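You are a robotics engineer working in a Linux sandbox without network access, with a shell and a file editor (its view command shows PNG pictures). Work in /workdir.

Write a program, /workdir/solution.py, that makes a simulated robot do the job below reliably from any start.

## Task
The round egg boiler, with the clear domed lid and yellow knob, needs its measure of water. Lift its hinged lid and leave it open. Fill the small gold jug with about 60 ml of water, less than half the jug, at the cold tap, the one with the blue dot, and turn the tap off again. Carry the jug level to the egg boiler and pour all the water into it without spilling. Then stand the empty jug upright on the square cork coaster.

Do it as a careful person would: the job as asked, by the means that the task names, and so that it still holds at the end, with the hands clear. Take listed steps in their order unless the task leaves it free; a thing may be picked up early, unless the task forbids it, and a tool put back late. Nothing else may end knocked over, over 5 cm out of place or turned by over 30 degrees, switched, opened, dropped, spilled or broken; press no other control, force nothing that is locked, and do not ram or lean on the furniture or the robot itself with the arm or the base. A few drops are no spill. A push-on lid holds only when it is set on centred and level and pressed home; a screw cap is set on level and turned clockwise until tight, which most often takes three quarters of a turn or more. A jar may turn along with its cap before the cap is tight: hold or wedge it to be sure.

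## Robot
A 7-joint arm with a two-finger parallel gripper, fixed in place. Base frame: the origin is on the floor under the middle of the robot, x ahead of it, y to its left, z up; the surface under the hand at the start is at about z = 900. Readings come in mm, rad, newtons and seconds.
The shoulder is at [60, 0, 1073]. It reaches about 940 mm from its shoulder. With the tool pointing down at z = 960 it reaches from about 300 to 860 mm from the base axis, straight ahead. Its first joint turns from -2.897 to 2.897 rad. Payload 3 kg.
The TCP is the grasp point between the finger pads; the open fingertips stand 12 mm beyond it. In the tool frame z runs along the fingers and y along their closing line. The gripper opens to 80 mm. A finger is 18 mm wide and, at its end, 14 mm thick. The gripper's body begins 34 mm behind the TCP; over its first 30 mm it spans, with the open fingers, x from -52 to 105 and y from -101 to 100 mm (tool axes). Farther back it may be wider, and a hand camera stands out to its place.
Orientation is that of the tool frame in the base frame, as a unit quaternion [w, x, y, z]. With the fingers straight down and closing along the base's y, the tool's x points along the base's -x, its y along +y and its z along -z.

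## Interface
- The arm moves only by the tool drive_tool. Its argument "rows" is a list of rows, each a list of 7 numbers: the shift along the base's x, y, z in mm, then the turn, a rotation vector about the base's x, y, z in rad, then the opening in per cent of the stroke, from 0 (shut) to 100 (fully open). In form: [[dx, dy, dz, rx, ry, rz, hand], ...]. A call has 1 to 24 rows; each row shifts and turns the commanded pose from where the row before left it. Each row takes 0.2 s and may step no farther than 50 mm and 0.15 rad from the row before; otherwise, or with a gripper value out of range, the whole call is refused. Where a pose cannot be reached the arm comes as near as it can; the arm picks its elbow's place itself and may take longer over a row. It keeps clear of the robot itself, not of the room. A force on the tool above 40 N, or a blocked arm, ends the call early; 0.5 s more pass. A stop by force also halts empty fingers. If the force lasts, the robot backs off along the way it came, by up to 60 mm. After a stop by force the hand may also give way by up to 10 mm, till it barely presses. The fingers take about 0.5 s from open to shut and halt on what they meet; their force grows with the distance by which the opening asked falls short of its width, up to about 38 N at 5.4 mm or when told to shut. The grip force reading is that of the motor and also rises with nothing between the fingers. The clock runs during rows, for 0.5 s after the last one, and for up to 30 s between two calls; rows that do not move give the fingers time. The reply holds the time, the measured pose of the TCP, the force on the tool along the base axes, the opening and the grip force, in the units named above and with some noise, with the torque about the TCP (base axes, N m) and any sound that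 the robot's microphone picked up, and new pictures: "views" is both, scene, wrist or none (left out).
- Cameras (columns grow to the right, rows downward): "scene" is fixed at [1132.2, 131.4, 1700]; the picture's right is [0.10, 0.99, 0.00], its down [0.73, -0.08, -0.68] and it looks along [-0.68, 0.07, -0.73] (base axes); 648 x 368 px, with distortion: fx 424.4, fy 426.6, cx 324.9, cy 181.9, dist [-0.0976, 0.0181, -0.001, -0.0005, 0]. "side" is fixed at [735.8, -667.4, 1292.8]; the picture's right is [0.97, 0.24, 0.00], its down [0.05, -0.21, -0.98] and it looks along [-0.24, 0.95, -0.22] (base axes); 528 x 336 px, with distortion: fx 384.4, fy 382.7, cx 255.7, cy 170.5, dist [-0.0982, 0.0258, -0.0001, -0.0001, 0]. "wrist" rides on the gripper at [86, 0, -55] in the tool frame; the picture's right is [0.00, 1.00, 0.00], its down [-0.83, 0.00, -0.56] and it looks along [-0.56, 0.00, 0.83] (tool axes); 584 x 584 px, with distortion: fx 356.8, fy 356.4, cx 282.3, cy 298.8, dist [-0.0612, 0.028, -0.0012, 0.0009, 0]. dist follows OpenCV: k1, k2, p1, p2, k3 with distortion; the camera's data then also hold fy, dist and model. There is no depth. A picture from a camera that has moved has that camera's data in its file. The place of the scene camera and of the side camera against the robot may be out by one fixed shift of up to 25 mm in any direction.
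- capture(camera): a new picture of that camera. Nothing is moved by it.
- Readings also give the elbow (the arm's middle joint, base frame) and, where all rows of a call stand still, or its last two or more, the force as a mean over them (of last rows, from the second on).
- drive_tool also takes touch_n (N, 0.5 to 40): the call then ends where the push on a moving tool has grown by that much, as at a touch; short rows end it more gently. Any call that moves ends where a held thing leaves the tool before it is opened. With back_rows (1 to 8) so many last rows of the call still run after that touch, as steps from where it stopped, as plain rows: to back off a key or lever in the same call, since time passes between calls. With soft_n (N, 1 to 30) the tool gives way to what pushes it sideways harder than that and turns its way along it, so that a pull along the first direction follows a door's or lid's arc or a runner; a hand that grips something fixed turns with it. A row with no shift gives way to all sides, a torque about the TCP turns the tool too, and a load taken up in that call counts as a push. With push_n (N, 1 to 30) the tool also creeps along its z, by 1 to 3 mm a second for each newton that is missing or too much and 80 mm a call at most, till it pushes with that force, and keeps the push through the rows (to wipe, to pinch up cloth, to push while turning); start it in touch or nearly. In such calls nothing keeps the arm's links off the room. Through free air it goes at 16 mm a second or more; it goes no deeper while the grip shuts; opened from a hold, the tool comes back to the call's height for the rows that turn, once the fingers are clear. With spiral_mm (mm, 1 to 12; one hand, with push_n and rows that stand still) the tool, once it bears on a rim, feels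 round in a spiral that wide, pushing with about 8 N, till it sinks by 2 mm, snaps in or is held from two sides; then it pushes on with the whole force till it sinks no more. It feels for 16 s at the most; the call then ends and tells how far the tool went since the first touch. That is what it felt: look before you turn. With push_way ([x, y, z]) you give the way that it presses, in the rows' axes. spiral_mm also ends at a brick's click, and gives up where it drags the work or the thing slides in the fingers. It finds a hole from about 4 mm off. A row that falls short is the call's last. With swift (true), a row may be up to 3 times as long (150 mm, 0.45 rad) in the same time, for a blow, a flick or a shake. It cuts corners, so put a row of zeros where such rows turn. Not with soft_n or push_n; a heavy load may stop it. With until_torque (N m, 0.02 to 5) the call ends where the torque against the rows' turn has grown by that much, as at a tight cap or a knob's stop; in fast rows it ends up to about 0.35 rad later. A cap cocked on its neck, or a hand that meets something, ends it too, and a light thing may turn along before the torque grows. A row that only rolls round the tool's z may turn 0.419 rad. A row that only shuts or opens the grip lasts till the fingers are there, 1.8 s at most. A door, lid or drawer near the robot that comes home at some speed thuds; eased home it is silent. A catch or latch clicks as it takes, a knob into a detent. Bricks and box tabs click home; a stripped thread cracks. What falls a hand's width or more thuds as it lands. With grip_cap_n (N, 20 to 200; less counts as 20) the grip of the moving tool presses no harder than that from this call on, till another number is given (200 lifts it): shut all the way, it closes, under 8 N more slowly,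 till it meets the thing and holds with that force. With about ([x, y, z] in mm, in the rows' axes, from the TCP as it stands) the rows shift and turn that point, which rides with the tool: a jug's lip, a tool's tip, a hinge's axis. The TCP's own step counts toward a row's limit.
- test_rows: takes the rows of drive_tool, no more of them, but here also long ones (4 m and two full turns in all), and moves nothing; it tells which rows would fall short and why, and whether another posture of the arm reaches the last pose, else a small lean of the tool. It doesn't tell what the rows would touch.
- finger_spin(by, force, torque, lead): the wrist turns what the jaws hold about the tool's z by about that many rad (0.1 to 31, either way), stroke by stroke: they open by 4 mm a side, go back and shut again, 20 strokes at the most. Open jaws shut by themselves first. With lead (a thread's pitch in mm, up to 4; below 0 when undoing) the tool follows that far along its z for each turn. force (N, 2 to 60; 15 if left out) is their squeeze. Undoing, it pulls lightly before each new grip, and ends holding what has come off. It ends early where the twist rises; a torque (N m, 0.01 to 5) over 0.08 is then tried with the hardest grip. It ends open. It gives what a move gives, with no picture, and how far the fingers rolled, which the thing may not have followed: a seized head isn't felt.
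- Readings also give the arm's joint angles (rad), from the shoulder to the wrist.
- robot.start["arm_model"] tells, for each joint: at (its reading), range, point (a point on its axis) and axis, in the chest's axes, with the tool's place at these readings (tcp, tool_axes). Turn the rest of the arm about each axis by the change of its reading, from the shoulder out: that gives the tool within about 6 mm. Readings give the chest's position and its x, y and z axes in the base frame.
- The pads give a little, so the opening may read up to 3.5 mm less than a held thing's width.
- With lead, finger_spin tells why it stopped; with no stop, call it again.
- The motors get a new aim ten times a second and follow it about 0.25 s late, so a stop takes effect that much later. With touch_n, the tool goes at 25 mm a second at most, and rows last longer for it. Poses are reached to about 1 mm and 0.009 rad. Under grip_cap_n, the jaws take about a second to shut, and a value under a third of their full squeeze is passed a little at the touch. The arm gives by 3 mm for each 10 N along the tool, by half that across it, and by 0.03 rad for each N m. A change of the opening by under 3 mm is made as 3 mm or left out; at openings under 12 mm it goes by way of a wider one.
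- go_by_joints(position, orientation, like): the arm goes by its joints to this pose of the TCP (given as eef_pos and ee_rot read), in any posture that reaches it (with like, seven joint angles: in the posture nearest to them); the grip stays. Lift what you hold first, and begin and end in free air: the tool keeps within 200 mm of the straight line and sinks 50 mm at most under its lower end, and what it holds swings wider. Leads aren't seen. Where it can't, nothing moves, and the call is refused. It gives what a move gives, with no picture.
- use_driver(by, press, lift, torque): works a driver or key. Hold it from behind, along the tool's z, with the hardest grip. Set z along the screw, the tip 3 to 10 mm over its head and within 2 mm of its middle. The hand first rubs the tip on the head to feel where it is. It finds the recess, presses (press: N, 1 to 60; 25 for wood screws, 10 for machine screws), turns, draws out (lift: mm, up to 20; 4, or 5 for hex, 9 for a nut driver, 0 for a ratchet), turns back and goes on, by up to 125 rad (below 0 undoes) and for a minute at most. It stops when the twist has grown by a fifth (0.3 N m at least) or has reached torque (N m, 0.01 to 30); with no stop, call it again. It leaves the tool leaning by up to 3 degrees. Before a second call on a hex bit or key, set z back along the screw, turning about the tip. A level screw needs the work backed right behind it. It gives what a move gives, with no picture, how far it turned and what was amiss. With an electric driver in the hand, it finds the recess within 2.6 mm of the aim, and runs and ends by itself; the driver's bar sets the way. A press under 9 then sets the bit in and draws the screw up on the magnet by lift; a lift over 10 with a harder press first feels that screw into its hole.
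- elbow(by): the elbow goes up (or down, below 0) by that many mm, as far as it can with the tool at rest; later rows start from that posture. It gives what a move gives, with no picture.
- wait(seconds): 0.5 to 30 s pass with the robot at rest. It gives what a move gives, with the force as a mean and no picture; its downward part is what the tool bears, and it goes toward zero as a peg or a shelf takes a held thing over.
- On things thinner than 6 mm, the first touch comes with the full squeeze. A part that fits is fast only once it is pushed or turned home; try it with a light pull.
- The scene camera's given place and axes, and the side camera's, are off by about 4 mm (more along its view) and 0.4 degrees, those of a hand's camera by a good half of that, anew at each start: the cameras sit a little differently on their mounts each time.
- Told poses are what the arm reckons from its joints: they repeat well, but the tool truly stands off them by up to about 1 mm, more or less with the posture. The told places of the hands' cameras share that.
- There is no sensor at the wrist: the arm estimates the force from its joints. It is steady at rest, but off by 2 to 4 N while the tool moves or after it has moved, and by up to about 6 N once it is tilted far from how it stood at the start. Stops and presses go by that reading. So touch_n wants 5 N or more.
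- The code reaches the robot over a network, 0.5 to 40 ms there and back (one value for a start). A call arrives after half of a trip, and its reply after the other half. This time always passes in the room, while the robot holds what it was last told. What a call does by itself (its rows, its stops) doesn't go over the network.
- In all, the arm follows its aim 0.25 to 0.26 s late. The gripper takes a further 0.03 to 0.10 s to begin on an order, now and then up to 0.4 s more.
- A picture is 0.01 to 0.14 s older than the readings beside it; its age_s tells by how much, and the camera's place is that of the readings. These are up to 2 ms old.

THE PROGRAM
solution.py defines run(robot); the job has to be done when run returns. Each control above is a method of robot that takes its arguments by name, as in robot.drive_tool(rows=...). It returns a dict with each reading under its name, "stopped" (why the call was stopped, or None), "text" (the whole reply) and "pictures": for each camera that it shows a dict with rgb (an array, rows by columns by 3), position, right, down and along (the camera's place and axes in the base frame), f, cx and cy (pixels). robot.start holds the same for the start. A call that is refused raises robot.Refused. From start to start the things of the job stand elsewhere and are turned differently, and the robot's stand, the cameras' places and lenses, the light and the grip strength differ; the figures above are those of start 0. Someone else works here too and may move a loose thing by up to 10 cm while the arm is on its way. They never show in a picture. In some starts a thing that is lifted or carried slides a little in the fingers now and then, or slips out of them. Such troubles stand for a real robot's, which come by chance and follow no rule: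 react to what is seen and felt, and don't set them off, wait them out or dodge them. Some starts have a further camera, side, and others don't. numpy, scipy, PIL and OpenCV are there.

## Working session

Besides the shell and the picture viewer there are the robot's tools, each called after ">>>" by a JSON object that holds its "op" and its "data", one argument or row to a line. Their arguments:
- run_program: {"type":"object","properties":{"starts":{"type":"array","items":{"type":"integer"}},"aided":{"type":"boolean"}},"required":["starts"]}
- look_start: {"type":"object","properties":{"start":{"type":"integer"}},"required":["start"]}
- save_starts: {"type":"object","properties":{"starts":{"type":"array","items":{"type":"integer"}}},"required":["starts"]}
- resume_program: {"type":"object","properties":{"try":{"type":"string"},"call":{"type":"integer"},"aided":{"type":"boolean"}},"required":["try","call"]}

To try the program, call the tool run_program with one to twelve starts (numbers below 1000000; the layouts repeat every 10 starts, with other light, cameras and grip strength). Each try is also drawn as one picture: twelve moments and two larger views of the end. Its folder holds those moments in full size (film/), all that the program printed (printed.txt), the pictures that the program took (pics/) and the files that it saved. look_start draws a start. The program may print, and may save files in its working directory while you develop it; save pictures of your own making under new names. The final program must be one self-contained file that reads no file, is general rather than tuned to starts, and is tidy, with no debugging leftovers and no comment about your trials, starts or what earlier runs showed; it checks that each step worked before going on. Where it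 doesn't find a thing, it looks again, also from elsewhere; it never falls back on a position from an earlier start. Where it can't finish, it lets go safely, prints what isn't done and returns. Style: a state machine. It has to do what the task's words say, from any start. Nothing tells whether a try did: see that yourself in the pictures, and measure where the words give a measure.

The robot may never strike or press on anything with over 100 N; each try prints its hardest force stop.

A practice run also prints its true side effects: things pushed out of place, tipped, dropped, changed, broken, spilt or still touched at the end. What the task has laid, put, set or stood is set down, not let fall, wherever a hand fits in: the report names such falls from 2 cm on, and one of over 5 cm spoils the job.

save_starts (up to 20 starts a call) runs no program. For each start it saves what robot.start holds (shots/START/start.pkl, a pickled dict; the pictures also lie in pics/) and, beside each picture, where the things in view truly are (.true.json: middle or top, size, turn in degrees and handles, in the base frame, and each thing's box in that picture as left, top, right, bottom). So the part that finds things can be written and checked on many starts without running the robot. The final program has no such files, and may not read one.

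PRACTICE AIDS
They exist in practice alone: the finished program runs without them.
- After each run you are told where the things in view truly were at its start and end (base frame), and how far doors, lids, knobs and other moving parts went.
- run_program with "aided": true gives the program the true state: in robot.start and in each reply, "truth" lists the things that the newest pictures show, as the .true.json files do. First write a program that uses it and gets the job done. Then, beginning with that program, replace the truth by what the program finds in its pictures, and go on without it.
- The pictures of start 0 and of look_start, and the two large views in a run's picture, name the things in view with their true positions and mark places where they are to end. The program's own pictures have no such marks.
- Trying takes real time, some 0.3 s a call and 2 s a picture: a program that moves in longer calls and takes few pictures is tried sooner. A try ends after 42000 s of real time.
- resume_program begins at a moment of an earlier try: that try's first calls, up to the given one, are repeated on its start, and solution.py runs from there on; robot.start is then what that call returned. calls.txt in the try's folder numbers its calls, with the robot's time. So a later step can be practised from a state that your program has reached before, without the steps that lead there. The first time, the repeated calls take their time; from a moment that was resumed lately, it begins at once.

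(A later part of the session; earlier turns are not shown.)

```bash
cd /workdir; cat > dev/base.py <<'E'
import numpy as np, cv2, pickle, time, os, sys
from scipy.spatial.transform import Rotation as Rot

def unit(v):
    v=np.asarray(v,float); return v/np.linalg.norm(v)
def quat2R(q): return Rot.from_quat([q[1],q[2],q[3],q[0]]).as_matrix()
def R2quat(R):
    q=Rot.from_matrix(R).as_quat(); return [float(q[3]),float(q[0]),float(q[1]),float(q[2])]
def rv(axis,a): return Rot.from_rotvec(unit(axis)*a).as_matrix()
def frame(z,x):
    z=unit(z); x=np.asarray(x,float); x=unit(x-z*(x@z)); return np.column_stack([x,np.cross(z,x),z])
Z=np.array([0,0,1.])
class Arm:
    def __init__(s,robot):
        s.r=robot; s.last=robot.start; s.p=np.array(s.last['eef_pos'],float); s.R=quat2R(s.last['ee_rot']); s.hand=100 if s.last['grip_width']>78 else 0
        s.n=0
    def sync(s):
        s.p=np.array(s.last['eef_pos'],float); s.R=quat2R(s.last['ee_rot'])
    def rows_to(s,p,R,step=45,ang=0.14,p0=None,R0=None):
        p0=s.p if p0 is None else p0; R0=s.R if R0 is None else R0
        d=np.asarray(p,float)-p0; w=Rot.from_matrix(R@R0.T).as_rotvec()
        n=int(max(1,np.ceil(np.linalg.norm(d)/step),np.ceil(np.linalg.norm(w)/ang)))
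        return [[*map(float,d/n),*map(float,w/n),s.hand]]*n
    def move(s,p,R=None,step=45,ang=0.14,**kw):
        R=s.R if R is None else R
        rows=s.rows_to(p,R,step,ang)
        for i in range(0,len(rows),24):
            s.last=s.r.drive_tool(rows=rows[i:i+24],**kw)
            if s.last['stopped']:
                print('STOP',s.last['text']); s.sync(); return False
        s.p=np.array(p,float); s.R=R
        e=np.linalg.norm(np.array(s.last['eef_pos'])-s.p)
        if e>4: print('short',e,s.last['text']); s.sync()
        return True
    def grip(s,h,n=1,**kw):
        s.hand=h; s.last=s.r.drive_tool(rows=[[0,0,0,0,0,0,h]]*n,**kw); return s.last
    def snap(s,name,cam='wrist'):
        r=s.r.capture(camera=cam); r['name']=name
        pickle.dump(r,open(f'{s.n:03d}_{name}.pkl','wb')); cv2.imwrite(f'v{s.n:03d}_{name}.png',r['pictures'][cam]['rgb'][...,::-1]); s.n+=1
        return r
CAMP=np.array([86,0,-55.]); CAMA=unit([-0.5626,0,0.8268])
def look_pose(target,direction,dist,up):
    """tool pose such that the camera looks along direction at target; picture top toward up"""
    a=unit(direction); u=np.asarray(up,float); u=unit(u-a*(u@a))
    Cw=np.column_stack([np.cross(-u,a),-u,a])
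    Ct=np.column_stack([[0,1,0],[-0.8268,0,-0.5626],CAMA])
    R=Cw@Ct.T; U,_,V=np.linalg.svd(R); R=U@V
    return np.asarray(target,float)-a*dist-R@CAMP,R
E
cat > dev/e1.py <<'E'
def run(robot):
    print(os.getcwd(), os.path.exists('/workdir/dev/base.py'))
    print(robot.start['truth'])
    print([m for m in dir(robot) if not m.startswith('_')])
    a=Arm(robot)
    tap=np.array([766,-350,903.])
    X=np.array([1.,0,0]);Y=np.array([0,1.,0])
    i=0
    for tgt,d,dist,up in [
        ([500,-260,900],[0,0,-1],550,-X),
        ([720,-350,1000],[0.3,0,-1],330,-X),
        ([720,-350,1020],[0.6,0,-1],220,-X),
        ([720,-350,1020],[0.8,0.5,-1],240,-X),
        ([720,-350,1020],[0.8,-0.6,-1],240,-X),
        ([700,-350,1000],[1,0,-0.8],260,-X-Z),
        ([523,-566,1000],[0.3,0,-1],300,-X),
        ([523,-566,1000],[0.9,-0.5,-1],260,-X),
        ([371,-813,950],[0.5,-0.8,-1],220,[-0.5,0.8,0]),
        ]:
        p,R=look_pose(tgt,d,dist,up)
        print(p.round(),R.round(2))
        t0=time.time()
        if p[2]<1150 or a.p[2]<1150:
            a.move(a.p+[0,0,max(0,1200-a.p[2])]); a.move([p[0],p[1],max(p[2],1200)],R)
        a.move(p,R)
        t1=time.time()
        r=a.snap('look')
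        print(t1-t0,time.time()-t1,a.last['text'],list(a.last['pictures']) if 'pictures' in a.last else None)
        print(r['text'], r.get('truth'))
E
cat dev/base.py dev/e1.py > solution.py
```

```text
(no output)
```

>>> {"op": "run_program", "data": {
  "starts": [9],
  "aided": true
}}

```text
start 9: the program ran to its end; ended at 27 s after 32 calls; force stops 0; side effects: none; picture: runs/002_start9/film.png
truly, at the start (base frame, mm): egg boiler lid middle [527.0, -568.0, 1014.0], turned to -0.0 degrees (shut 0.0, open 95.0); gilt cream jug middle [371.0, -813.0, 943.0], turned -179.0 degrees; egg boiler middle [523.0, -566.0, 935.0], turned -105.0 degrees; cork coaster middle [333.0, -596.0, 902.0], turned 143.0 degrees; cold tap middle [755.0, -350.0, 1035.0], turned to 0.0 degrees (shut 0.0, open 90.0); egg boiler switch middle [436.0, -531.0, 932.0], turned to 0.0 degrees (shut 0.0, open 18.0)
truly, at the end (base frame, mm): egg boiler lid middle [527.0, -568.0, 1014.0], turned to -0.0 degrees (shut 0.0, open 95.0); gilt cream jug middle [371.0, -813.0, 943.0], turned -179.0 degrees; egg boiler middle [523.0, -566.0, 935.0], turned -105.0 degrees; cork coaster middle [333.0, -596.0, 902.0], turned 143.0 degrees; egg boiler switch middle [436.0, -531.0, 932.0], turned to 0.0 degrees (shut 0.0, open 18.0); soap drawer middle [311.0, -701.0, 767.0], slid to 0.0 (shut 0.0, open 180.0); washer programme dial middle [257.0, -885.0, 787.0], turned to -0.0 degrees (shut 0.0, open 225.0); egg boiler cord middle [696.0, -695.0, 909.0]; washer power key middle [253.0, -1015.0, 764.0], slid to -0.0 (shut 0.0, open 3.0)
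truly, parts that move: egg boiler lid turns from 0 (shut) to 95 (open) degrees: -0 at the start, -0 to -0 on the way, -0 at the end; cold tap turns from 0 (shut) to 90 (open) degrees: 0 at the start, 0 to 0 on the way, 0 at the end; egg boiler switch turns from 0 (shut) to 18 (open) degrees: 0 at the start, 0 to 0 on the way, 0 at the end; hot tap turns from 0 (shut) to 90 (open) degrees: 0 at the start, 0 to 0 on the way, 0 at the end; third net curtain turns from -4 (shut) to 80 (open) degrees: -0 at the start, -0 to -0 on the way, -0 at the end; soap drawer slides from 0 (shut) to 180 (open) mm: 0 at the start, 0 to 0 on the way, 0 at the end; washer programme dial turns from 0 (shut) to 225 (open) degrees: -0 at the start, -0 to -0 on the way, -0 at the end; washer power key slides from 0 (shut) to 3 (open) mm: -0 at the start, -0 to -0 on the way, -0 at the end
414, 0.284, 1.642, -0.391]
elbow: [176.1, -275.1, 1206.1]
out of reach, approached as far as the arm can: row 7 (row 7: the arm is stretched; short by 17.0 mm and 0.07 rad)
joints allow a turn about the tool's z of: [2.443, -3.316]
chest position: [-0.2, 0.1, 1072.9]
chest axes: [[1.0, -0.0001, 0.0], [0.0001, 1.0, 0.0], [0.0, 0.0, 1.0]]
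6.269774436950684 1.158412218093872 t: 27.4
eef_pos: [341.3, -762.9, 1069.4]
ee_rot: [0.069, 0.486, 0.87, -0.041]
force: [-0.3, 0.2, -0.5]
torque: [0.1, 0.13, 0.07]
grip_width: 79.9
grip_force: 0.0
joint angles: [-1.134, 1.002, -0.26, 0.576, 0.257, 1.422, -0.262]
elbow: [171.0, -289.0, 1176.0]
joints allow a turn about the tool's z of: [2.269, -3.491]
chest position: [-0.2, -0.0, 1072.9]
chest axes: [[1.0, -0.0001, 0.0], [0.0001, 1.0, 0.0], [0.0, 0.0, 1.0]] []
taken [{'name': 'egg boiler lid', 'centre': [527.0, -568.0, 1014.0], 'handles': [[500.0, -560.0, 1059.0]], 'moves': 'turns', 'axis': [0.25, 0.97, 0.0], 'pivot': [614.0, -590.0, 972.0], 'now': -0.0, 'shut_open': [0.0, 95.0]}, {'name': 'gilt cream jug', 'centre': [371.0, -813.0, 943.0], 'size': [107.0, 71.0, 86.0], 'yaw': -179.0, 'tilt': 0, 'foot_top_z': [900.0, 986.0], 'handles': [[325.0, -814.0, 958.0]]}, {'name': 'egg boiler', 'centre': [523.0, -566.0, 935.0], 'size': [170.0, 182.0, 70.0], 'yaw': -105.0, 'tilt': 0, 'foot_top_z': [900.0, 970.0]}, {'name': 'cork coaster', 'centre': [333.0, -596.0, 902.0], 'size': [90.0, 90.0, 5.0], 'yaw': 143.0, 'tilt': 0, 'foot_top_z': [900.0, 905.0]}, {'name': 'egg boiler switch', 'centre': [436.0, -531.0, 932.0], 'handles': [[431.0, -530.0, 926.0]], 'moves': 'turns', 'axis': [-0.25, -0.97, 0.0], 'pivot': [438.0, -532.0, 932.0], 'now': 0.0, 'shut_open': [0.0, 18.0]}, {'name': 'soap drawer', 'centre': [311.0, -701.0, 767.0], 'handles': [[249.0, -700.0, 768.0]], 'moves': 'slides', 'axis': [-1.0, 0.0, 0.0], 'now': 0.0, 'shut_open': [0.0, 180.0]}, {'name': 'washer programme dial', 'centre': [257.0, -885.0, 787.0], 'handles': [[249.0, -885.0, 789.0]], 'moves': 'turns', 'axis': [0.97, 0.0, -0.26], 'pivot': [265.0, -885.0, 785.0], 'now': -0.0, 'shut_open': [0.0, 225.0]}, {'name': 'egg boiler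 cord', 'centre': [696.0, -695.0, 909.0], 'corners': [[647.0, -595.0, 913.0], [607.0, -609.0, 912.0], [713.0, -777.0, 908.0], [766.0, -739.0, 903.0]], 'top_z': 916.0}, {'name': 'washer power key', 'centre': [253.0, -1015.0, 764.0], 'handles': [[250.0, -1015.0, 765.0]], 'moves': 'slides', 'axis': [0.97, 0.0, -0.26], 'now': -0.0, 'shut_open': [0.0, 3.0]}]
```

```bash
cd /workdir; ls -R runs/002_start9; cut -c1-300 runs/002_start9/printed.txt | head -60; cat runs/002_start9/calls.txt | cut -c1-200
```

```text
runs/002_start9:
000_look.pkl
001_look.pkl
002_look.pkl
003_look.pkl
004_look.pkl
005_look.pkl
006_look.pkl
007_look.pkl
008_look.pkl
calls.txt
film
film.png
pics
printed.txt
solution.py
v000_look.png
v001_look.png
v002_look.png
v003_look.png
v004_look.png
v005_look.png
v006_look.png
v007_look.png
v008_look.png

runs/002_start9/film:
00_0s.png
01_5s.png
02_5s.png
03_11s.png
04_11s.png
05_17s.png
06_17s.png
07_22s.png
08_22s.png
09_27s.png
10_27s.png
11_27s.png

runs/002_start9/pics:
000_scene.json
000_scene.png
000_side.json
000_side.png
000_wrist.json
000_wrist.png
002_wrist.json
002_wrist.png
004_wrist.json
004_wrist.png
009_wrist.json
009_wrist.png
013_wrist.json
013_wrist.png
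018_wrist.json
018_wrist.png
022_wrist.json
022_wrist.png
027_wrist.json
027_wrist.png
032_wrist.json
032_wrist.png
037_wrist.json
037_wrist.png
/workdir/runs/002_start9 True
[{'name': 'egg boiler lid', 'centre': [527.0, -568.0, 1014.0], 'handles': [[500.0, -560.0, 1059.0]], 'moves': 'turns', 'axis': [0.25, 0.97, 0.0], 'pivot': [614.0, -590.0, 972.0], 'now': -0.0, 'shut_open': [0.0, 95.0]}, {'name': 'gilt cream jug', 'centre': [371.0, -813.0, 943.0], 'size': [107.0, 71.0
['Refused', 'start']
[ 540. -260. 1356.] [[-0.83  0.   -0.56]
 [ 0.    1.    0.  ]
 [ 0.56  0.   -0.83]]
short 30.03217948090311 t: 1.7
eef_pos: [514.4, -269.9, 1344.3]
ee_rot: [-0.227, -0.002, 0.974, -0.001]
force: [0.4, 0.6, 0.7]
torque: [0.02, 0.18, -0.16]
grip_width: 79.9
grip_force: 0.1
joint angles: [-0.316, 0.574, -0.283, 0.478, -0.159, 2.487, -0.695]
elbow: [279.1, -96.1, 1295.0]
out of reach, approached as far as the arm can: row 4 (row 4: the arm is stretched; short by 4.0 mm and 0.017 rad)
joints allow a turn about the tool's z of: [2.793, -2.967]
chest position: [-0.1, 0.1, 1072.9]
chest axes: [[1.0, 0.0, -0.0001], [0.0, 1.0, 0.0], [0.0001, 0.0, 1.0]]
2.2609848976135254 0.8188238143920898 t: 1.7
eef_pos: [514.4, -269.9, 1344.3]
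ee_rot: [-0.227, -0.002, 0.974, -0.001]
force: [0.4, 0.6, 0.7]
torque: [0.02, 0.18, -0.16]
grip_width: 79.9
grip_force: 0.1
joint angles: [-0.316, 0.574, -0.283, 0.478, -0.159, 2.487, -0.695]
elbow: [279.1, -96.1, 1295.0]
out of reach, approached as far as the arm can: row 4 (row 4: the arm is stretched; short by 4.0 mm and 0.017 rad)
joints allow a turn about the tool's z of: [2.793, -2.967]
chest position: [-0.1, 0.1, 1072.9]
chest axes: [[1.0, 0.0, -0.0001], [0.0, 1.0, 0.0], [0.0001, 0.0, 1.0]] []
taken [{'name': 'egg boiler lid', 'centre': [527.0, -568.0, 1014.0], 'handles': [[500.0, -560.0, 1059.0]], 'moves': 'turns', 'axis': [0.25, 0.97, 0.0], 'pivot': [614.0, -590.0, 972.0], 'now': -0.0, 'shut_open': [0.0, 95.0]}, {'name': 'gilt cream jug', 'centre': [371.0, -813.0, 943.0], 'size': [107.0
[ 691. -350. 1238.] [[-0.95  0.   -0.3 ]
 [ 0.    1.    0.  ]
 [ 0.3   0.   -0.95]]
short 217.5933698021155 t: 2.6
eef_pos: [516.3, -270.9, 1341.2]
ee_rot: [-0.228, -0.001, 0.974, 0.0]
force: [0.3, 0.3, 0.5]
torque: [0.0, 0.14, -0.07]
grip_width: 79.9
grip_force: 0.2
joint angles: [-0.318, 0.586, -0.288, 0.468, -0.154, 2.489, -0.696]
elbow: [281.0, -97.1, 1293.1]
out of reach, approached as far as the arm can: row 1 (row 1: the arm is stretched; short by 40.0 mm and 0.035 rad)
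joints allow a turn about the tool's z of: [2.967, -2.967]
chest position: [-0.2, 0.1, 1072.9]
chest axes: [[1.0, 0.0, 0.0], [0.0, 1.0, 0.0], [0.0, 0.0, 1.0]]
1.0197436809539795 0.7325618267059326 t: 2.6
eef_pos: [516.3, -270.9, 1341.2]
ee_rot: [-0.228, -0.001, 0.974, 0.0]
force: [0.3, 0.3, 0.5]
torque: [0.0, 0.14, -0.07]
grip_width: 79.9
grip_force: 0.2
joint angles: [-0.318, 0.586, -0.288, 0.468, -0.154, 2.489, -0.696]
elbow: [281.0, -97.1, 1293.1]
out of reach, approached as far as the arm can: row 1 (row 1: the arm is stretched; short by 40.0 mm and 0.035 rad)
joints allow a turn about the tool's z of: [2.967, -2.967]
1 1.7 s drive_tool
2 1.8 s capture
3 2.6 s drive_tool
4 2.6 s capture
5 3.4 s drive_tool
6 5.0 s drive_tool
7 6.3 s drive_tool
8 6.3 s capture
9 7.3 s drive_tool
10 8.0 s drive_tool
11 8.8 s drive_tool
12 8.8 s capture
13 9.6 s drive_tool
14 11.2 s drive_tool
15 12.1 s drive_tool
16 12.2 s capture
17 13.1 s drive_tool
18 14.7 s drive_tool
19 15.6 s drive_tool
20 15.6 s capture
21 16.6 s drive_tool
22 18.4 s drive_tool
23 19.1 s drive_tool
24 19.1 s capture
25 19.9 s drive_tool
26 21.6 s drive_tool
27 22.5 s drive_tool
28 22.5 s capture
29 23.5 s drive_tool
30 25.9 s drive_tool
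31 27.4 s drive_tool
32 27.4 s capture
```

```bash
cd /workdir; cat > dev/mg.py <<'E'
import sys,cv2,numpy as np
out=sys.argv[1]; nc=int(sys.argv[2]); fs=sys.argv[3:]
ims=[cv2.imread(f) for f in fs]
for f,i in zip(fs,ims): cv2.putText(i,'/'.join(f.split('/')[-2:])[-34:],(5,18),0,0.55,(0,0,255),2)
H=max(i.shape[0] for i in ims);W=max(i.shape[1] for i in ims)
ims=[np.pad(i,((0,H-i.shape[0]),(0,W-i.shape[1]),(0,0))) for i in ims]
while len(ims)%nc: ims.append(ims[0]*0)
cv2.imwrite(out,np.vstack([np.hstack(ims[j:j+nc]) for j in range(0,len(ims),nc)]))
E
python3 dev/mg.py dev/m.png 3 runs/002_start9/v*.png
```

```text
(no output)
```

View /workdir/dev/m.png

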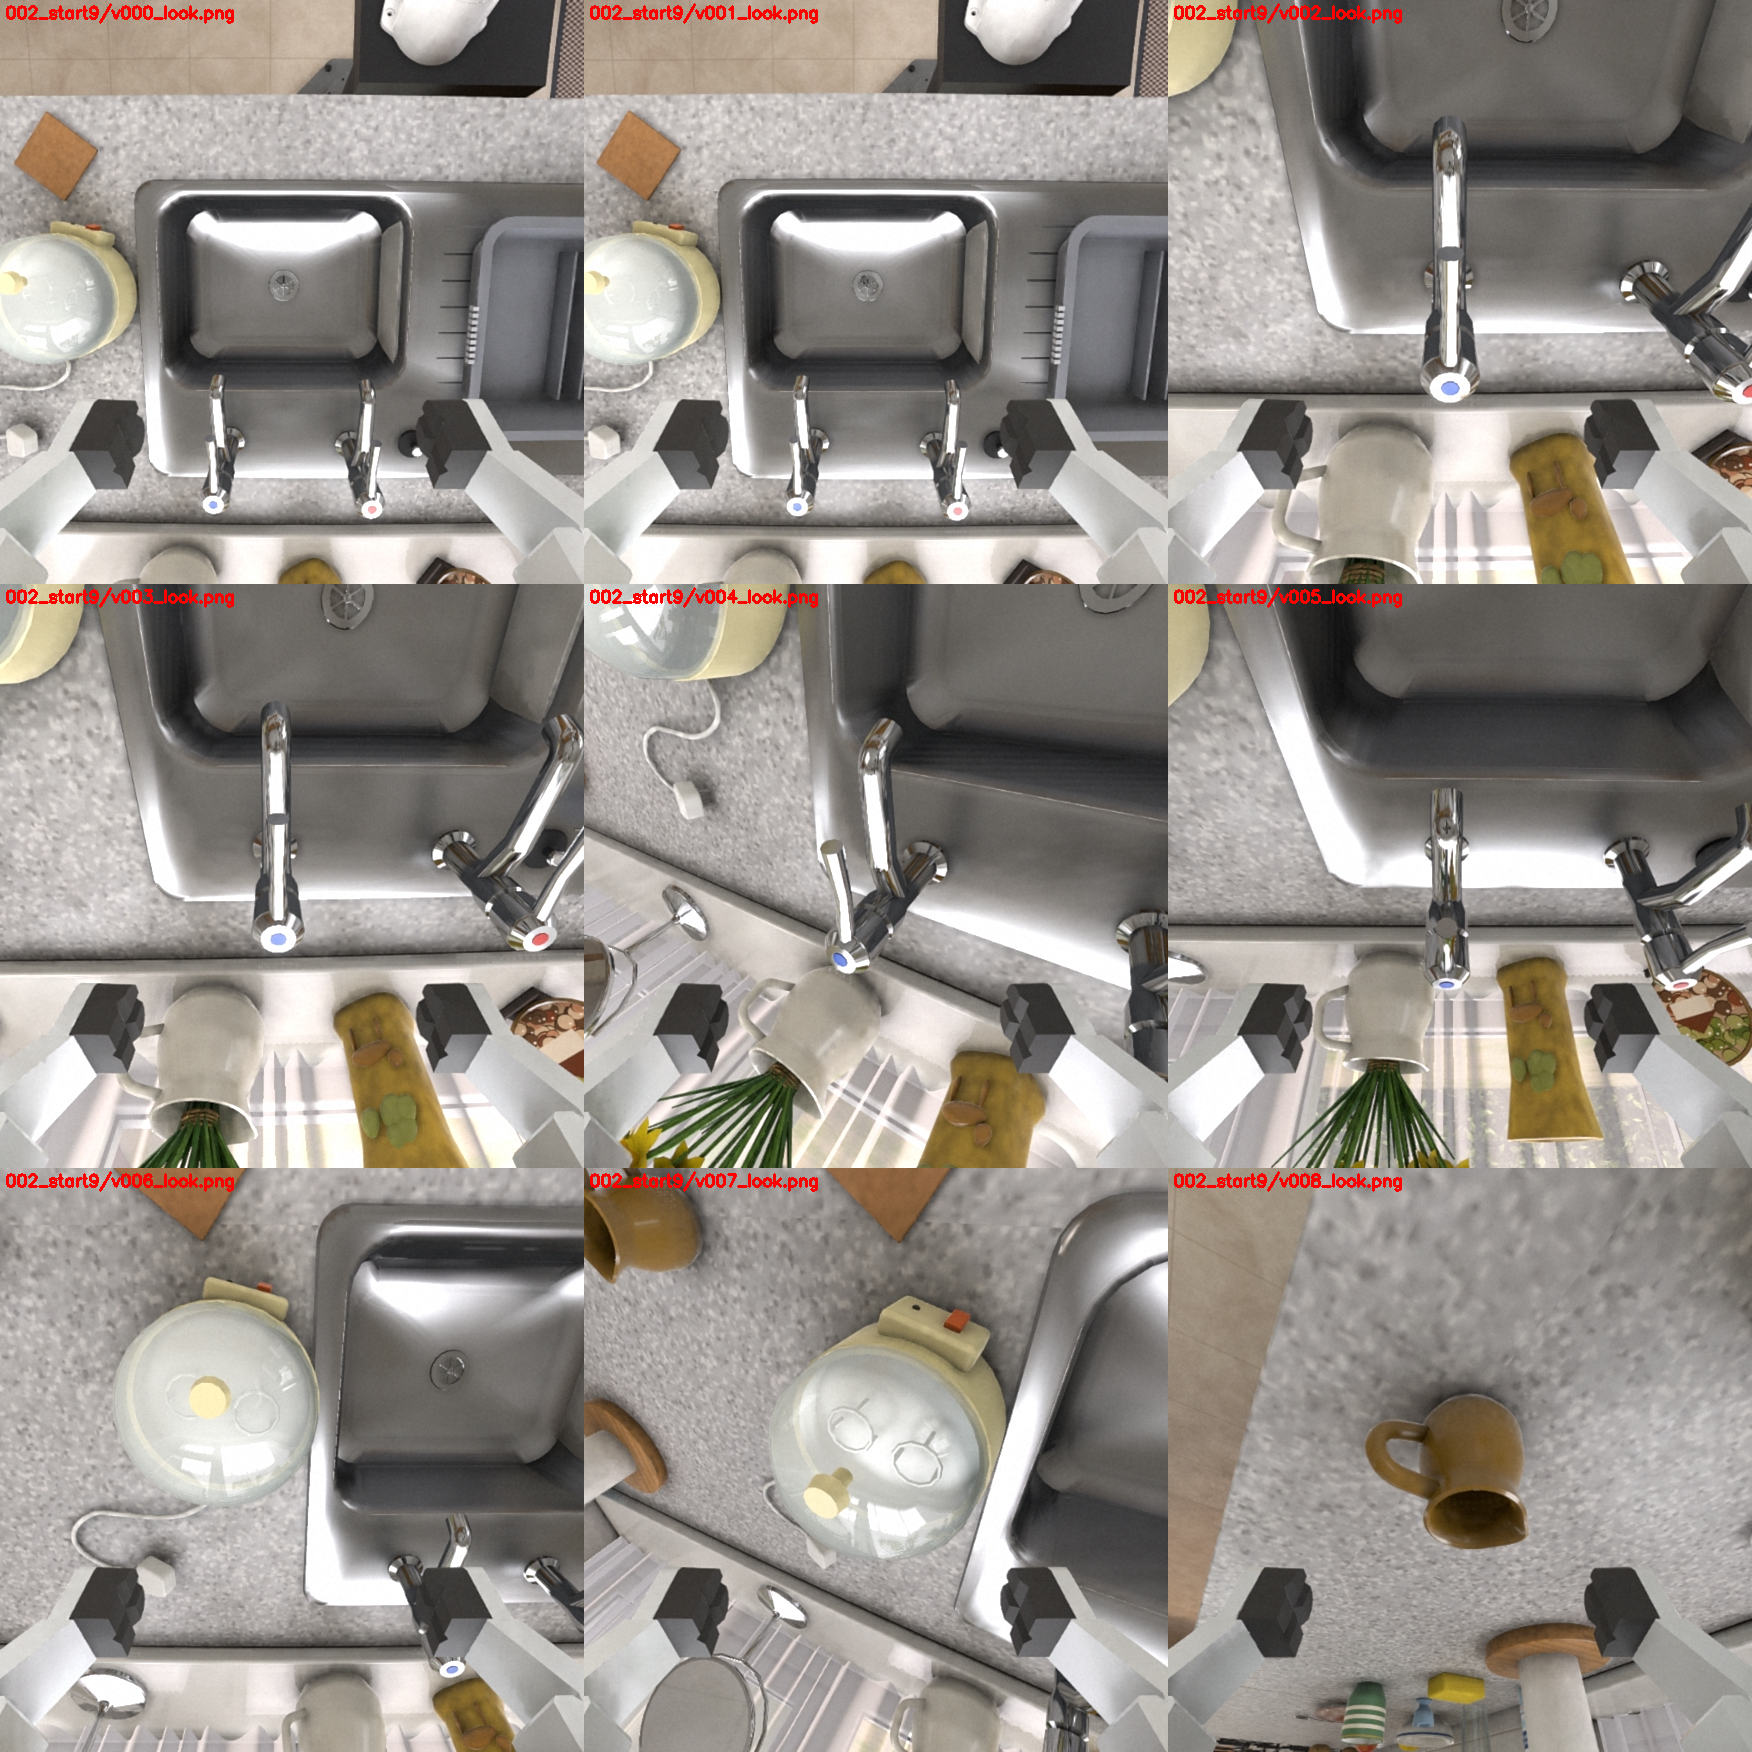

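```bash
cd /workdir; cat > dev/geo.py <<'E'
import numpy as np, cv2, pickle, json, glob
class Cam:
    def __init__(s,p):
        s.rgb=p.get('rgb'); s.o=np.array(p['position'],float)
        M=np.array([p['right'],p['down'],p['along']],float); U,_,V=np.linalg.svd(M); s.M=U@V
        s.K=np.array([[p['f'],0,p['cx']],[0,p.get('fy',p['f']),p['cy']],[0,0,1.]]); s.d=np.array(p.get('dist',[0]*5),float)
    def px(s,P):
        P=np.asarray(P,float); sh=P.shape[:-1]; c=(P.reshape(-1,3)-s.o)@s.M.T
        x,y=c[:,0]/c[:,2],c[:,1]/c[:,2]; r=x*x+y*y; k1,k2,p1,p2,k3=s.d
        g=1+r*(k1+r*(k2+r*k3))
        u=x*g+2*p1*x*y+p2*(r+2*x*x); v=y*g+p1*(r+2*y*y)+2*p2*x*y
        return np.stack([s.K[0,0]*u+s.K[0,2],s.K[1,1]*v+s.K[1,2]],-1).reshape(*sh,2)
    def ray(s,uv):
        uv=np.asarray(uv,float); sh=uv.shape[:-1]
        n=cv2.undistortPointsIter(uv.reshape(-1,1,2),s.K,s.d,None,None,(3,20,1e-9)).reshape(-1,2)
        d=np.column_stack([n,np.ones(len(n))])@s.M
        return (d/np.linalg.norm(d,axis=1)[:,None]).reshape(*sh,3)
    def onz(s,uv,z):
        d=s.ray(uv); return s.o+d*((z-s.o[2])/d[...,2])[...,None]
def tri(obs):
    A=np.zeros((3,3));b=np.zeros(3)
    for c,uv in obs:
        d=c.ray(uv); P=np.eye(3)-np.outer(d,d); A+=P; b+=P@c.o
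    p=np.linalg.solve(A,b); return p,[float(np.linalg.norm(c.px(p)-uv).round(1)) for c,uv in obs]
def load(f,cam='wrist'):
    if f.endswith('.png'):
        p=json.load(open(f[:-4]+'.json')); p['rgb']=cv2.imread(f)[...,::-1].copy(); return Cam(p)
    return Cam(pickle.load(open(f,'rb'))['pictures'][cam])
def crop(c,box,sc,out=None,grid=20):
    x0,y0,x1,y1=box
    im=cv2.resize(c.rgb[y0:y1,x0:x1],None,fx=sc,fy=sc,interpolation=cv2.INTER_CUBIC)[...,::-1].copy()
    for x in range((x0//grid+1)*grid,x1,grid):
        X=int((x-x0+.5)*sc); cv2.line(im,(X,0),(X,8),(0,0,255),1); cv2.putText(im,str(x),(X-12,20),0,.4,(0,0,255),1)
    for y in range((y0//grid+1)*grid,y1,grid):
        Y=int((y-y0+.5)*sc); cv2.line(im,(0,Y),(8,Y),(0,0,255),1); cv2.putText(im,str(y),(10,Y+4),0,.4,(0,0,255),1)
    if out: cv2.imwrite(out,im)
    return im
def ortho(c,O,U,V,ur,vr,res):
    u=np.arange(ur[0],ur[1],res); v=np.arange(vr[0],vr[1],res)
    P=np.asarray(O,float)+u[None,:,None]*np.asarray(U,float)+v[:,None,None]*np.asarray(V,float)
    q=c.px(P).astype(np.float32)
    bad=((P-c.o)@c.M[2])<0.5*np.linalg.norm(P-c.o,axis=-1); q[bad]=-10
    im=cv2.remap(c.rgb,q[...,0],q[...,1],cv2.INTER_CUBIC)[...,::-1].copy()
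    return im,u,v
def gridded(c,O,U,V,ur,vr,res,g=20):
    im,u,v=ortho(c,O,U,V,ur,vr,res); ov=im.copy()
    for x in np.arange(np.ceil(ur[0]/g)*g,ur[1],g):
        X=int(round((x-ur[0])/res)); cv2.line(ov,(X,0),(X,im.shape[0]),(0,0,255),1); cv2.putText(im,str(int(x)),(X-12,12),0,.38,(255,0,0),1)
    for y in np.arange(np.ceil(vr[0]/g)*g,vr[1],g):
        Y=int(round((y-vr[0])/res)); cv2.line(ov,(0,Y),(im.shape[1],Y),(0,0,255),1); cv2.putText(im,str(int(y)),(2,Y+4),0,.38,(255,0,0),1)
    return cv2.addWeighted(im,.8,ov,.2,0)
E
cat > dev/t1.py <<'E'
from geo import *
C=[load(f'../runs/002_start9/{i:03d}_look.pkl') for i in range(9)]
for c in C: print(c.o)
print(tri([(C[0],(283,286)),(C[2],(1527-1168,9)),(C[3],(346,600-584)),(C[6],(447,1369-1168))]))
print(tri([(C[0],(213,505)),(C[2],(1450-1168,387)),(C[3],(278,938-584)),(C[4],(840-584,959-584)),(C[6],(453,1669-1168))]))
print(tri([(C[0],(372,509)),(C[3],(540,937-584)),(C[5],(1679-1168,985-584))]))
a=gridded(C[4],[766,-350,0],[1,0,0],[0,0,-1],(-170,40),(-1090,-880),0.3)
s=load('../shots/6/pics/000_scene.png')
b=gridded(C[6],[766,-350,0],[1,0,0],[0,0,-1],(-170,40),(-1090,-880),0.3)
cv2.imwrite('m.png',np.hstack([a,b]))
a=gridded(C[0],[766,-350,903],[0,1,0],[1,0,0],(-200,400),(-520,120),0.6,40)
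cv2.imwrite('m2.png',a)
E
cd dev; python3 t1.py
```

```text
[ 461.4 -269.7 1431.2]
[ 463.3 -270.8 1428.2]
[ 609.6 -351.6 1209.5]
[ 603.5 -353.8 1242.3]
[ 583.  -247.9 1190.1]
[ 496.9 -349.7 1163.1]
[ 445.1 -518.4 1275.1]
[ 359.8 -475.  1180.5]
[ 292.  -683.3 1109.7]
(array([ 532.27793269, -268.11198008,  735.8366446 ]), [0.7, 1.1, 1.1, 0.8])
(array([ 763.08740574, -351.38759818, 1053.33962138]), [0.6, 0.6, 1.0, 2.2, 0.7])
(array([ 768.1830324 , -162.81336474, 1052.88156102]), [0.4, 0.8, 1.3])
```

View /workdir/dev/m.png

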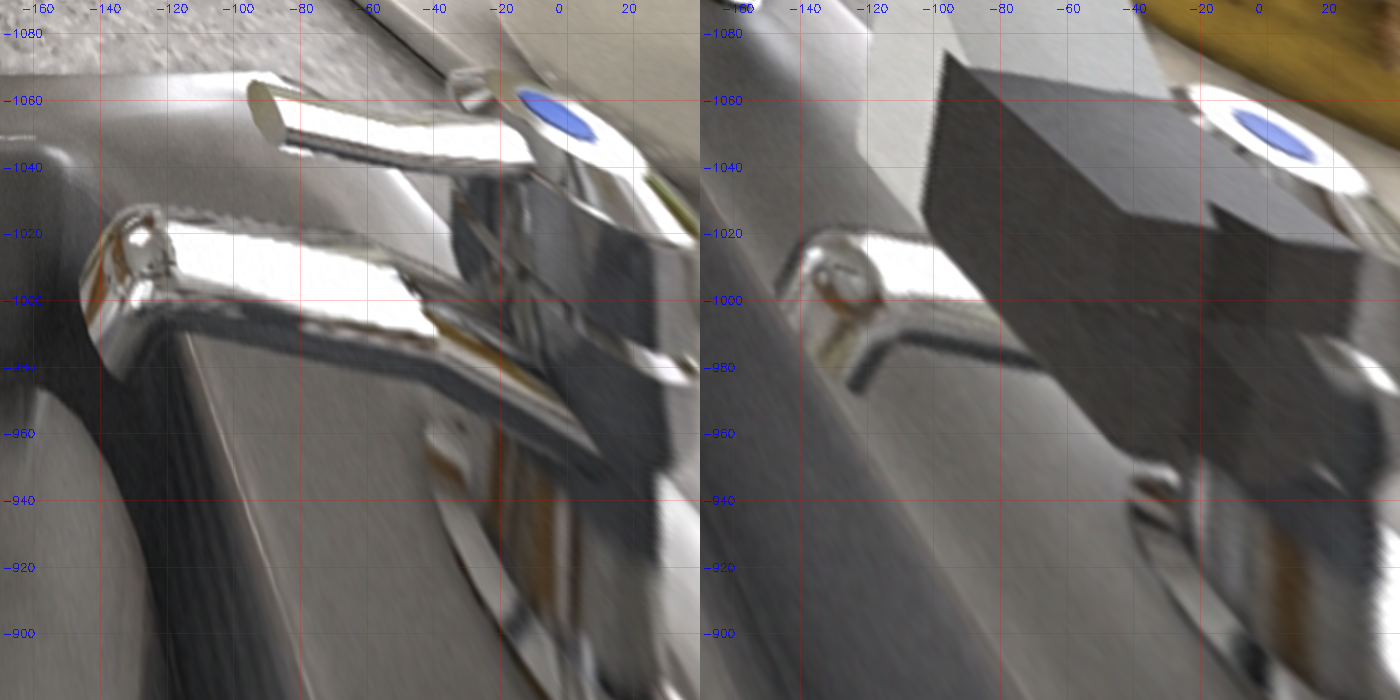

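View /workdir/dev/m2.png

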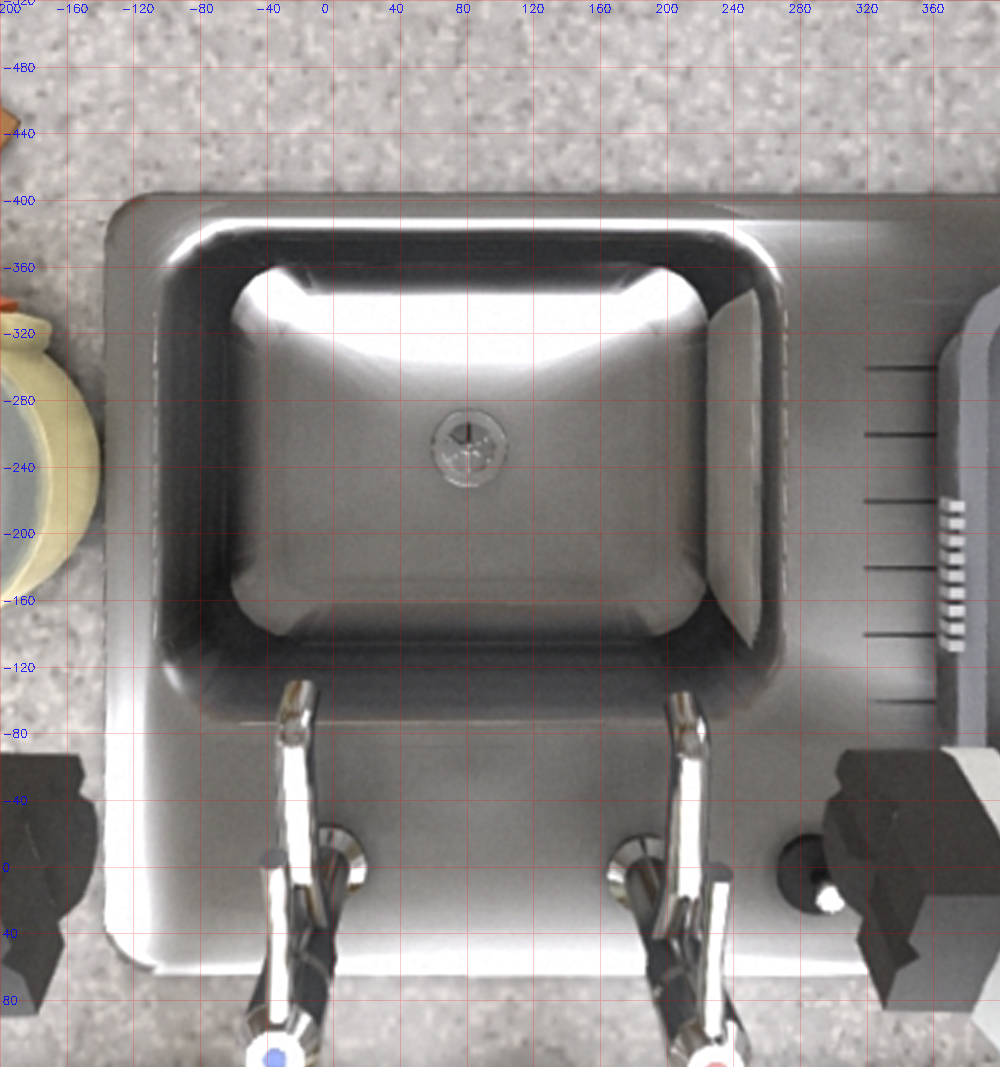

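```bash
cd /workdir; cat > dev/kin.py <<'E'
import numpy as np
from scipy.spatial.transform import Rotation as Rot
def rodr(a,t):
    x,y,z=a; c,s=np.cos(t),np.sin(t); C=1-c
    return np.array([[c+x*x*C,x*y*C-z*s,x*z*C+y*s],[y*x*C+z*s,c+y*y*C,y*z*C-x*s],[z*x*C-y*s,z*y*C+x*s,c+z*z*C]])
class Kin:
    def __init__(s,start):
        m=start['arm_model']; s.q0=np.array(m['at']); s.lim=np.array(m['range']); o=np.array(start['chest position'],float)
        s.pt=np.array(m['point'])+o; s.ax=np.array(m['axis']); s.ax/=np.linalg.norm(s.ax,axis=1)[:,None]
        s.tcp=np.array(m['tcp'])+o; U,_,V=np.linalg.svd(np.array(m['tool_axes']).T); s.R0=U@V
    def fk(s,q):
        R=np.eye(3); t=np.zeros(3); P=[];A=[]
        for i in range(7):
            P.append(R@s.pt[i]+t); A.append(R@s.ax[i])
            Ri=rodr(s.ax[i],q[i]-s.q0[i]); t=t+R@(s.pt[i]-Ri@s.pt[i]); R=R@Ri
        return R@s.tcp+t,R@s.R0,np.array(P),np.array(A)
    def ik(s,p,R,q,it=60):
        q=np.array(q,float)
        for _ in range(it):
            t,Rc,P,A=s.fk(q)
            e=np.r_[(p-t)/300,Rot.from_matrix(R@Rc.T).as_rotvec()]
            if np.linalg.norm(e)<1e-3: return q,0
            J=np.vstack([np.cross(A,t-P).T/300,A.T])
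            dq=J.T@np.linalg.solve(J@J.T+1e-3*np.eye(6),e)
            dq*=min(1,0.4/np.abs(dq).max())
            q=np.clip(q+dq,s.lim[:,0],s.lim[:,1]); q[3]=max(q[3],0.48)
        return q,np.linalg.norm(e)
E
cat > dev/t2.py <<'E'
from kin import *; import pickle
s=pickle.load(open('../shots/9/start.pkl','rb')); k=Kin(s)
p,R,P,A=k.fk([-1.134, 1.002, -0.26, 0.576, 0.257, 1.422, -0.262]); print(p,Rot.from_matrix(R).as_quat())
p,R,P,A=k.fk([0,0,0,0,0,0,0]); print(p,R.round(3),P.round(1),A.round(3))
p,R,P,A=k.fk([0,0,0,np.pi/2,0,np.pi/2,0]); print(p,R.round(3),P.round(1),A.round(3))
E
cd dev; python3 t2.py; cd ..
cat > dev/e2.py <<'E'
def run(robot):
    a=Arm(robot); k=Kin(robot.start)
    T={t['name']:t for t in robot.start['truth']}
    j=T['gilt cream jug']; h=np.array([np.cos(np.radians(j['yaw'])),np.sin(np.radians(j['yaw'])),0])
    c=np.array(j['centre'])-h*15
    def go(p,R):
        q,e=k.ik(p,R,a.last['joint angles']); print('ik',q.round(2),e,p.round())
        if e>0: return False
        a.move([a.p[0],a.p[1],max(a.p[2],1120)]); a.move([p[0],p[1],max(p[2],1120)],R); a.move(p,R); return True
    for az,el,d in [(14,89,230),(14,60,200),(59,40,200),(-31,40,200),(100,45,200)]:
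        az=np.radians(az);el=np.radians(el); f=np.array([np.cos(az),np.sin(az),0])
        if go(*look_pose(c,f*np.cos(el)-Z*np.sin(el),d,-f)): a.snap('jug')
    for az,el,d in [(59,15,220)]:
        az=np.radians(az);el=np.radians(el); f=np.array([np.cos(az),np.sin(az),0])
        p,R=look_pose(c+[0,0,40],f*np.cos(el)-Z*np.sin(el),d,f)
        print(p,R)
    l=T['egg boiler lid']; kn=np.array(l['handles'][0])
    for az,el,d in [(28,80,200),(28,45,200),(60,30,230),(-20,40,220)]:
        az=np.radians(az);el=np.radians(el); f=np.array([np.cos(az),np.sin(az),0])
        if go(*look_pose(kn-[0,0,40],f*np.cos(el)-Z*np.sin(el),d,-f)): a.snap('boil')
E
cat dev/base.py dev/kin.py dev/e2.py > solution.py
```

```text
[ 342.42173775 -762.3323018  1069.01545856] [ 0.48444682  0.87108372 -0.04062447  0.06981462]
[-2.81406369e+01  1.48112317e-01  1.97988232e+03] [[ 1.  0. -0.]
 [-0.  1. -0.]
 [ 0.  0.  1.]] [[ 5.9800e+01  1.0000e-01  1.0729e+03]
 [ 5.9800e+01  1.0000e-01  1.0729e+03]
 [ 5.9800e+01  1.0000e-01  1.3889e+03]
 [ 1.4240e+02  1.0000e-01  1.3889e+03]
 [ 5.9900e+01  1.0000e-01  1.7729e+03]
 [ 5.9900e+01  1.0000e-01  1.7729e+03]
 [-2.8200e+01  1.0000e-01  1.8799e+03]] [[ 0.  0.  1.]
 [-0.  1.  0.]
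 [ 0.  0.  1.]
 [-0.  1.  0.]
 [ 0. -0.  1.]
 [-0.  1.  0.]
 [-0. -0.  1.]]
[6.14307436e+02 2.12541248e-01 1.26439691e+03] [[-1. -0.  0.]
 [-0.  1.  0.]
 [-0.  0. -1.]] [[5.9800e+01 1.0000e-01 1.0729e+03]
 [5.9800e+01 1.0000e-01 1.0729e+03]
 [5.9800e+01 1.0000e-01 1.3889e+03]
 [1.4240e+02 1.0000e-01 1.3889e+03]
 [5.2630e+02 2.0000e-01 1.4714e+03]
 [5.2630e+02 2.0000e-01 1.4714e+03]
 [6.1430e+02 2.0000e-01 1.3644e+03]] [[ 0.  0.  1.]
 [-0.  1.  0.]
 [ 0.  0.  1.]
 [-0.  1.  0.]
 [ 1.  0. -0.]
 [-0.  1.  0.]
 [ 0.  0. -1.]]
```

>>> {"op": "run_program", "data": {
  "starts": [4],
  "aided": true
}}

```text
start 4: the program ran to its end; ended at 34 s after 32 calls; force stops 0; side effects: none; picture: runs/003_start4/film.png
truly, at the start (base frame, mm): egg boiler lid middle [761.0, 368.0, 1014.0], turned to -0.0 degrees (shut 0.0, open 95.0); gilt cream jug middle [589.0, 132.0, 943.0], turned -31.0 degrees; egg boiler middle [758.0, 370.0, 935.0], turned -115.0 degrees; cork coaster middle [433.0, 248.0, 902.0], turned 39.0 degrees
truly, at the end (base frame, mm): egg boiler lid middle [761.0, 368.0, 1014.0], turned to -0.0 degrees (shut 0.0, open 95.0); gilt cream jug middle [589.0, 132.0, 943.0], turned -31.0 degrees; egg boiler middle [758.0, 370.0, 935.0], turned -115.0 degrees; cork coaster middle [433.0, 248.0, 902.0], turned 39.0 degrees; egg boiler switch middle [678.0, 420.0, 932.0], turned to 0.0 degrees (shut 0.0, open 18.0); egg boiler plug middle [721.0, 567.0, 921.0], turned 45.0 degrees; egg boiler cord middle [854.0, 441.0, 915.0]; round mirror middle [972.0, 647.0, 1151.0], turned to -0.0 degrees (shut -25.0, open 15.0); kitchen roll middle [1029.0, 230.0, 1026.0], turned 45.0 degrees; mirror stand middle [972.0, 647.0, 1041.0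], turned 45.0 degrees; cold tap middle [499.0, 782.0, 1035.0], turned to 0.0 degrees (shut 0.0, open 90.0); kitchen roll holder middle [1029.0, 230.0, 1057.0], turned 45.0 degrees
truly, parts that move: egg boiler lid turns from 0 (shut) to 95 (open) degrees: -0 at the start, -0 to -0 on the way, -0 at the end; egg boiler switch turns from 0 (shut) to 18 (open) degrees: 0 at the start, 0 to 0 on the way, 0 at the end; washer programme dial turns from 0 (shut) to 225 (open) degrees: -0 at the start, -0 to -0 on the way, -0 at the end; soap drawer slides from 0 (shut) to 180 (open) mm: 0 at the start, 0 to 0 on the way, 0 at the end; washer power key slides from 0 (shut) to 3 (open) mm: -0 at the start, -0 to -0 on the way, -0 at the end; washer start key slides from 0 (shut) to 3 (open) mm: -0 at the start, -0 to -0 on the way, -0 at the end; round mirror turns from -25 (shut) to 15 (open) degrees: -0 at the start, -0 to -0 on the way, -0 at the end; cold tap turns from 0 (shut) to 90 (open) degrees: 0 at the start, 0 to 0 on the way, 0 at the end
ik [ 0.11  0.49  0.2   1.33 -0.06  1.91  0.07] 0 [ 613.  149. 1080.]
ik [ 0.08 -0.04  0.19  2.14  0.01  1.11  0.01] 0 [ 558.  135. 1055.]
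ik [ 0.12 -0.19  0.02  2.42  0.32  0.77 -1.1 ] 0 [ 548.   92. 1042.]
ik [-0.16 -0.22  0.54  2.41 -0.16  0.75  1.03] 0 [ 529.  168. 1042.]
ik [ 0.11 -0.01  0.01  2.15  0.22  1.02 -1.74] 0 [ 584.   94. 1046.]
[508.03203441  26.37073654 976.85842584] [[-1.69663334e-01  8.57167301e-01  4.86290625e-01]
 [-2.82367206e-01 -5.15038075e-01  8.09323509e-01]
 [ 9.44183835e-01 -1.67515908e-16  3.29419013e-01]]
ik [-0.38  1.72 -1.32  0.48 -2.86  2.84 -3.65] 3.1861865261385685 [ 755.  390. 1131.]
ik [ 0.45  0.45  0.08  1.37 -0.05  1.14  0.05] 0 [ 695.  358. 1122.]
ik [ 0.2   0.24  0.22  1.75  0.3   0.82 -0.82] 0 [ 687.  295. 1122.]
ik [ 0.65  0.48 -0.01  1.29 -0.24  1.22  1.05] 0 [ 669.  404. 1131.]
```

```bash
cd /workdir; python3 dev/mg.py dev/m.png 3 runs/003_start4/v*.png
```

```text
(no output)
```

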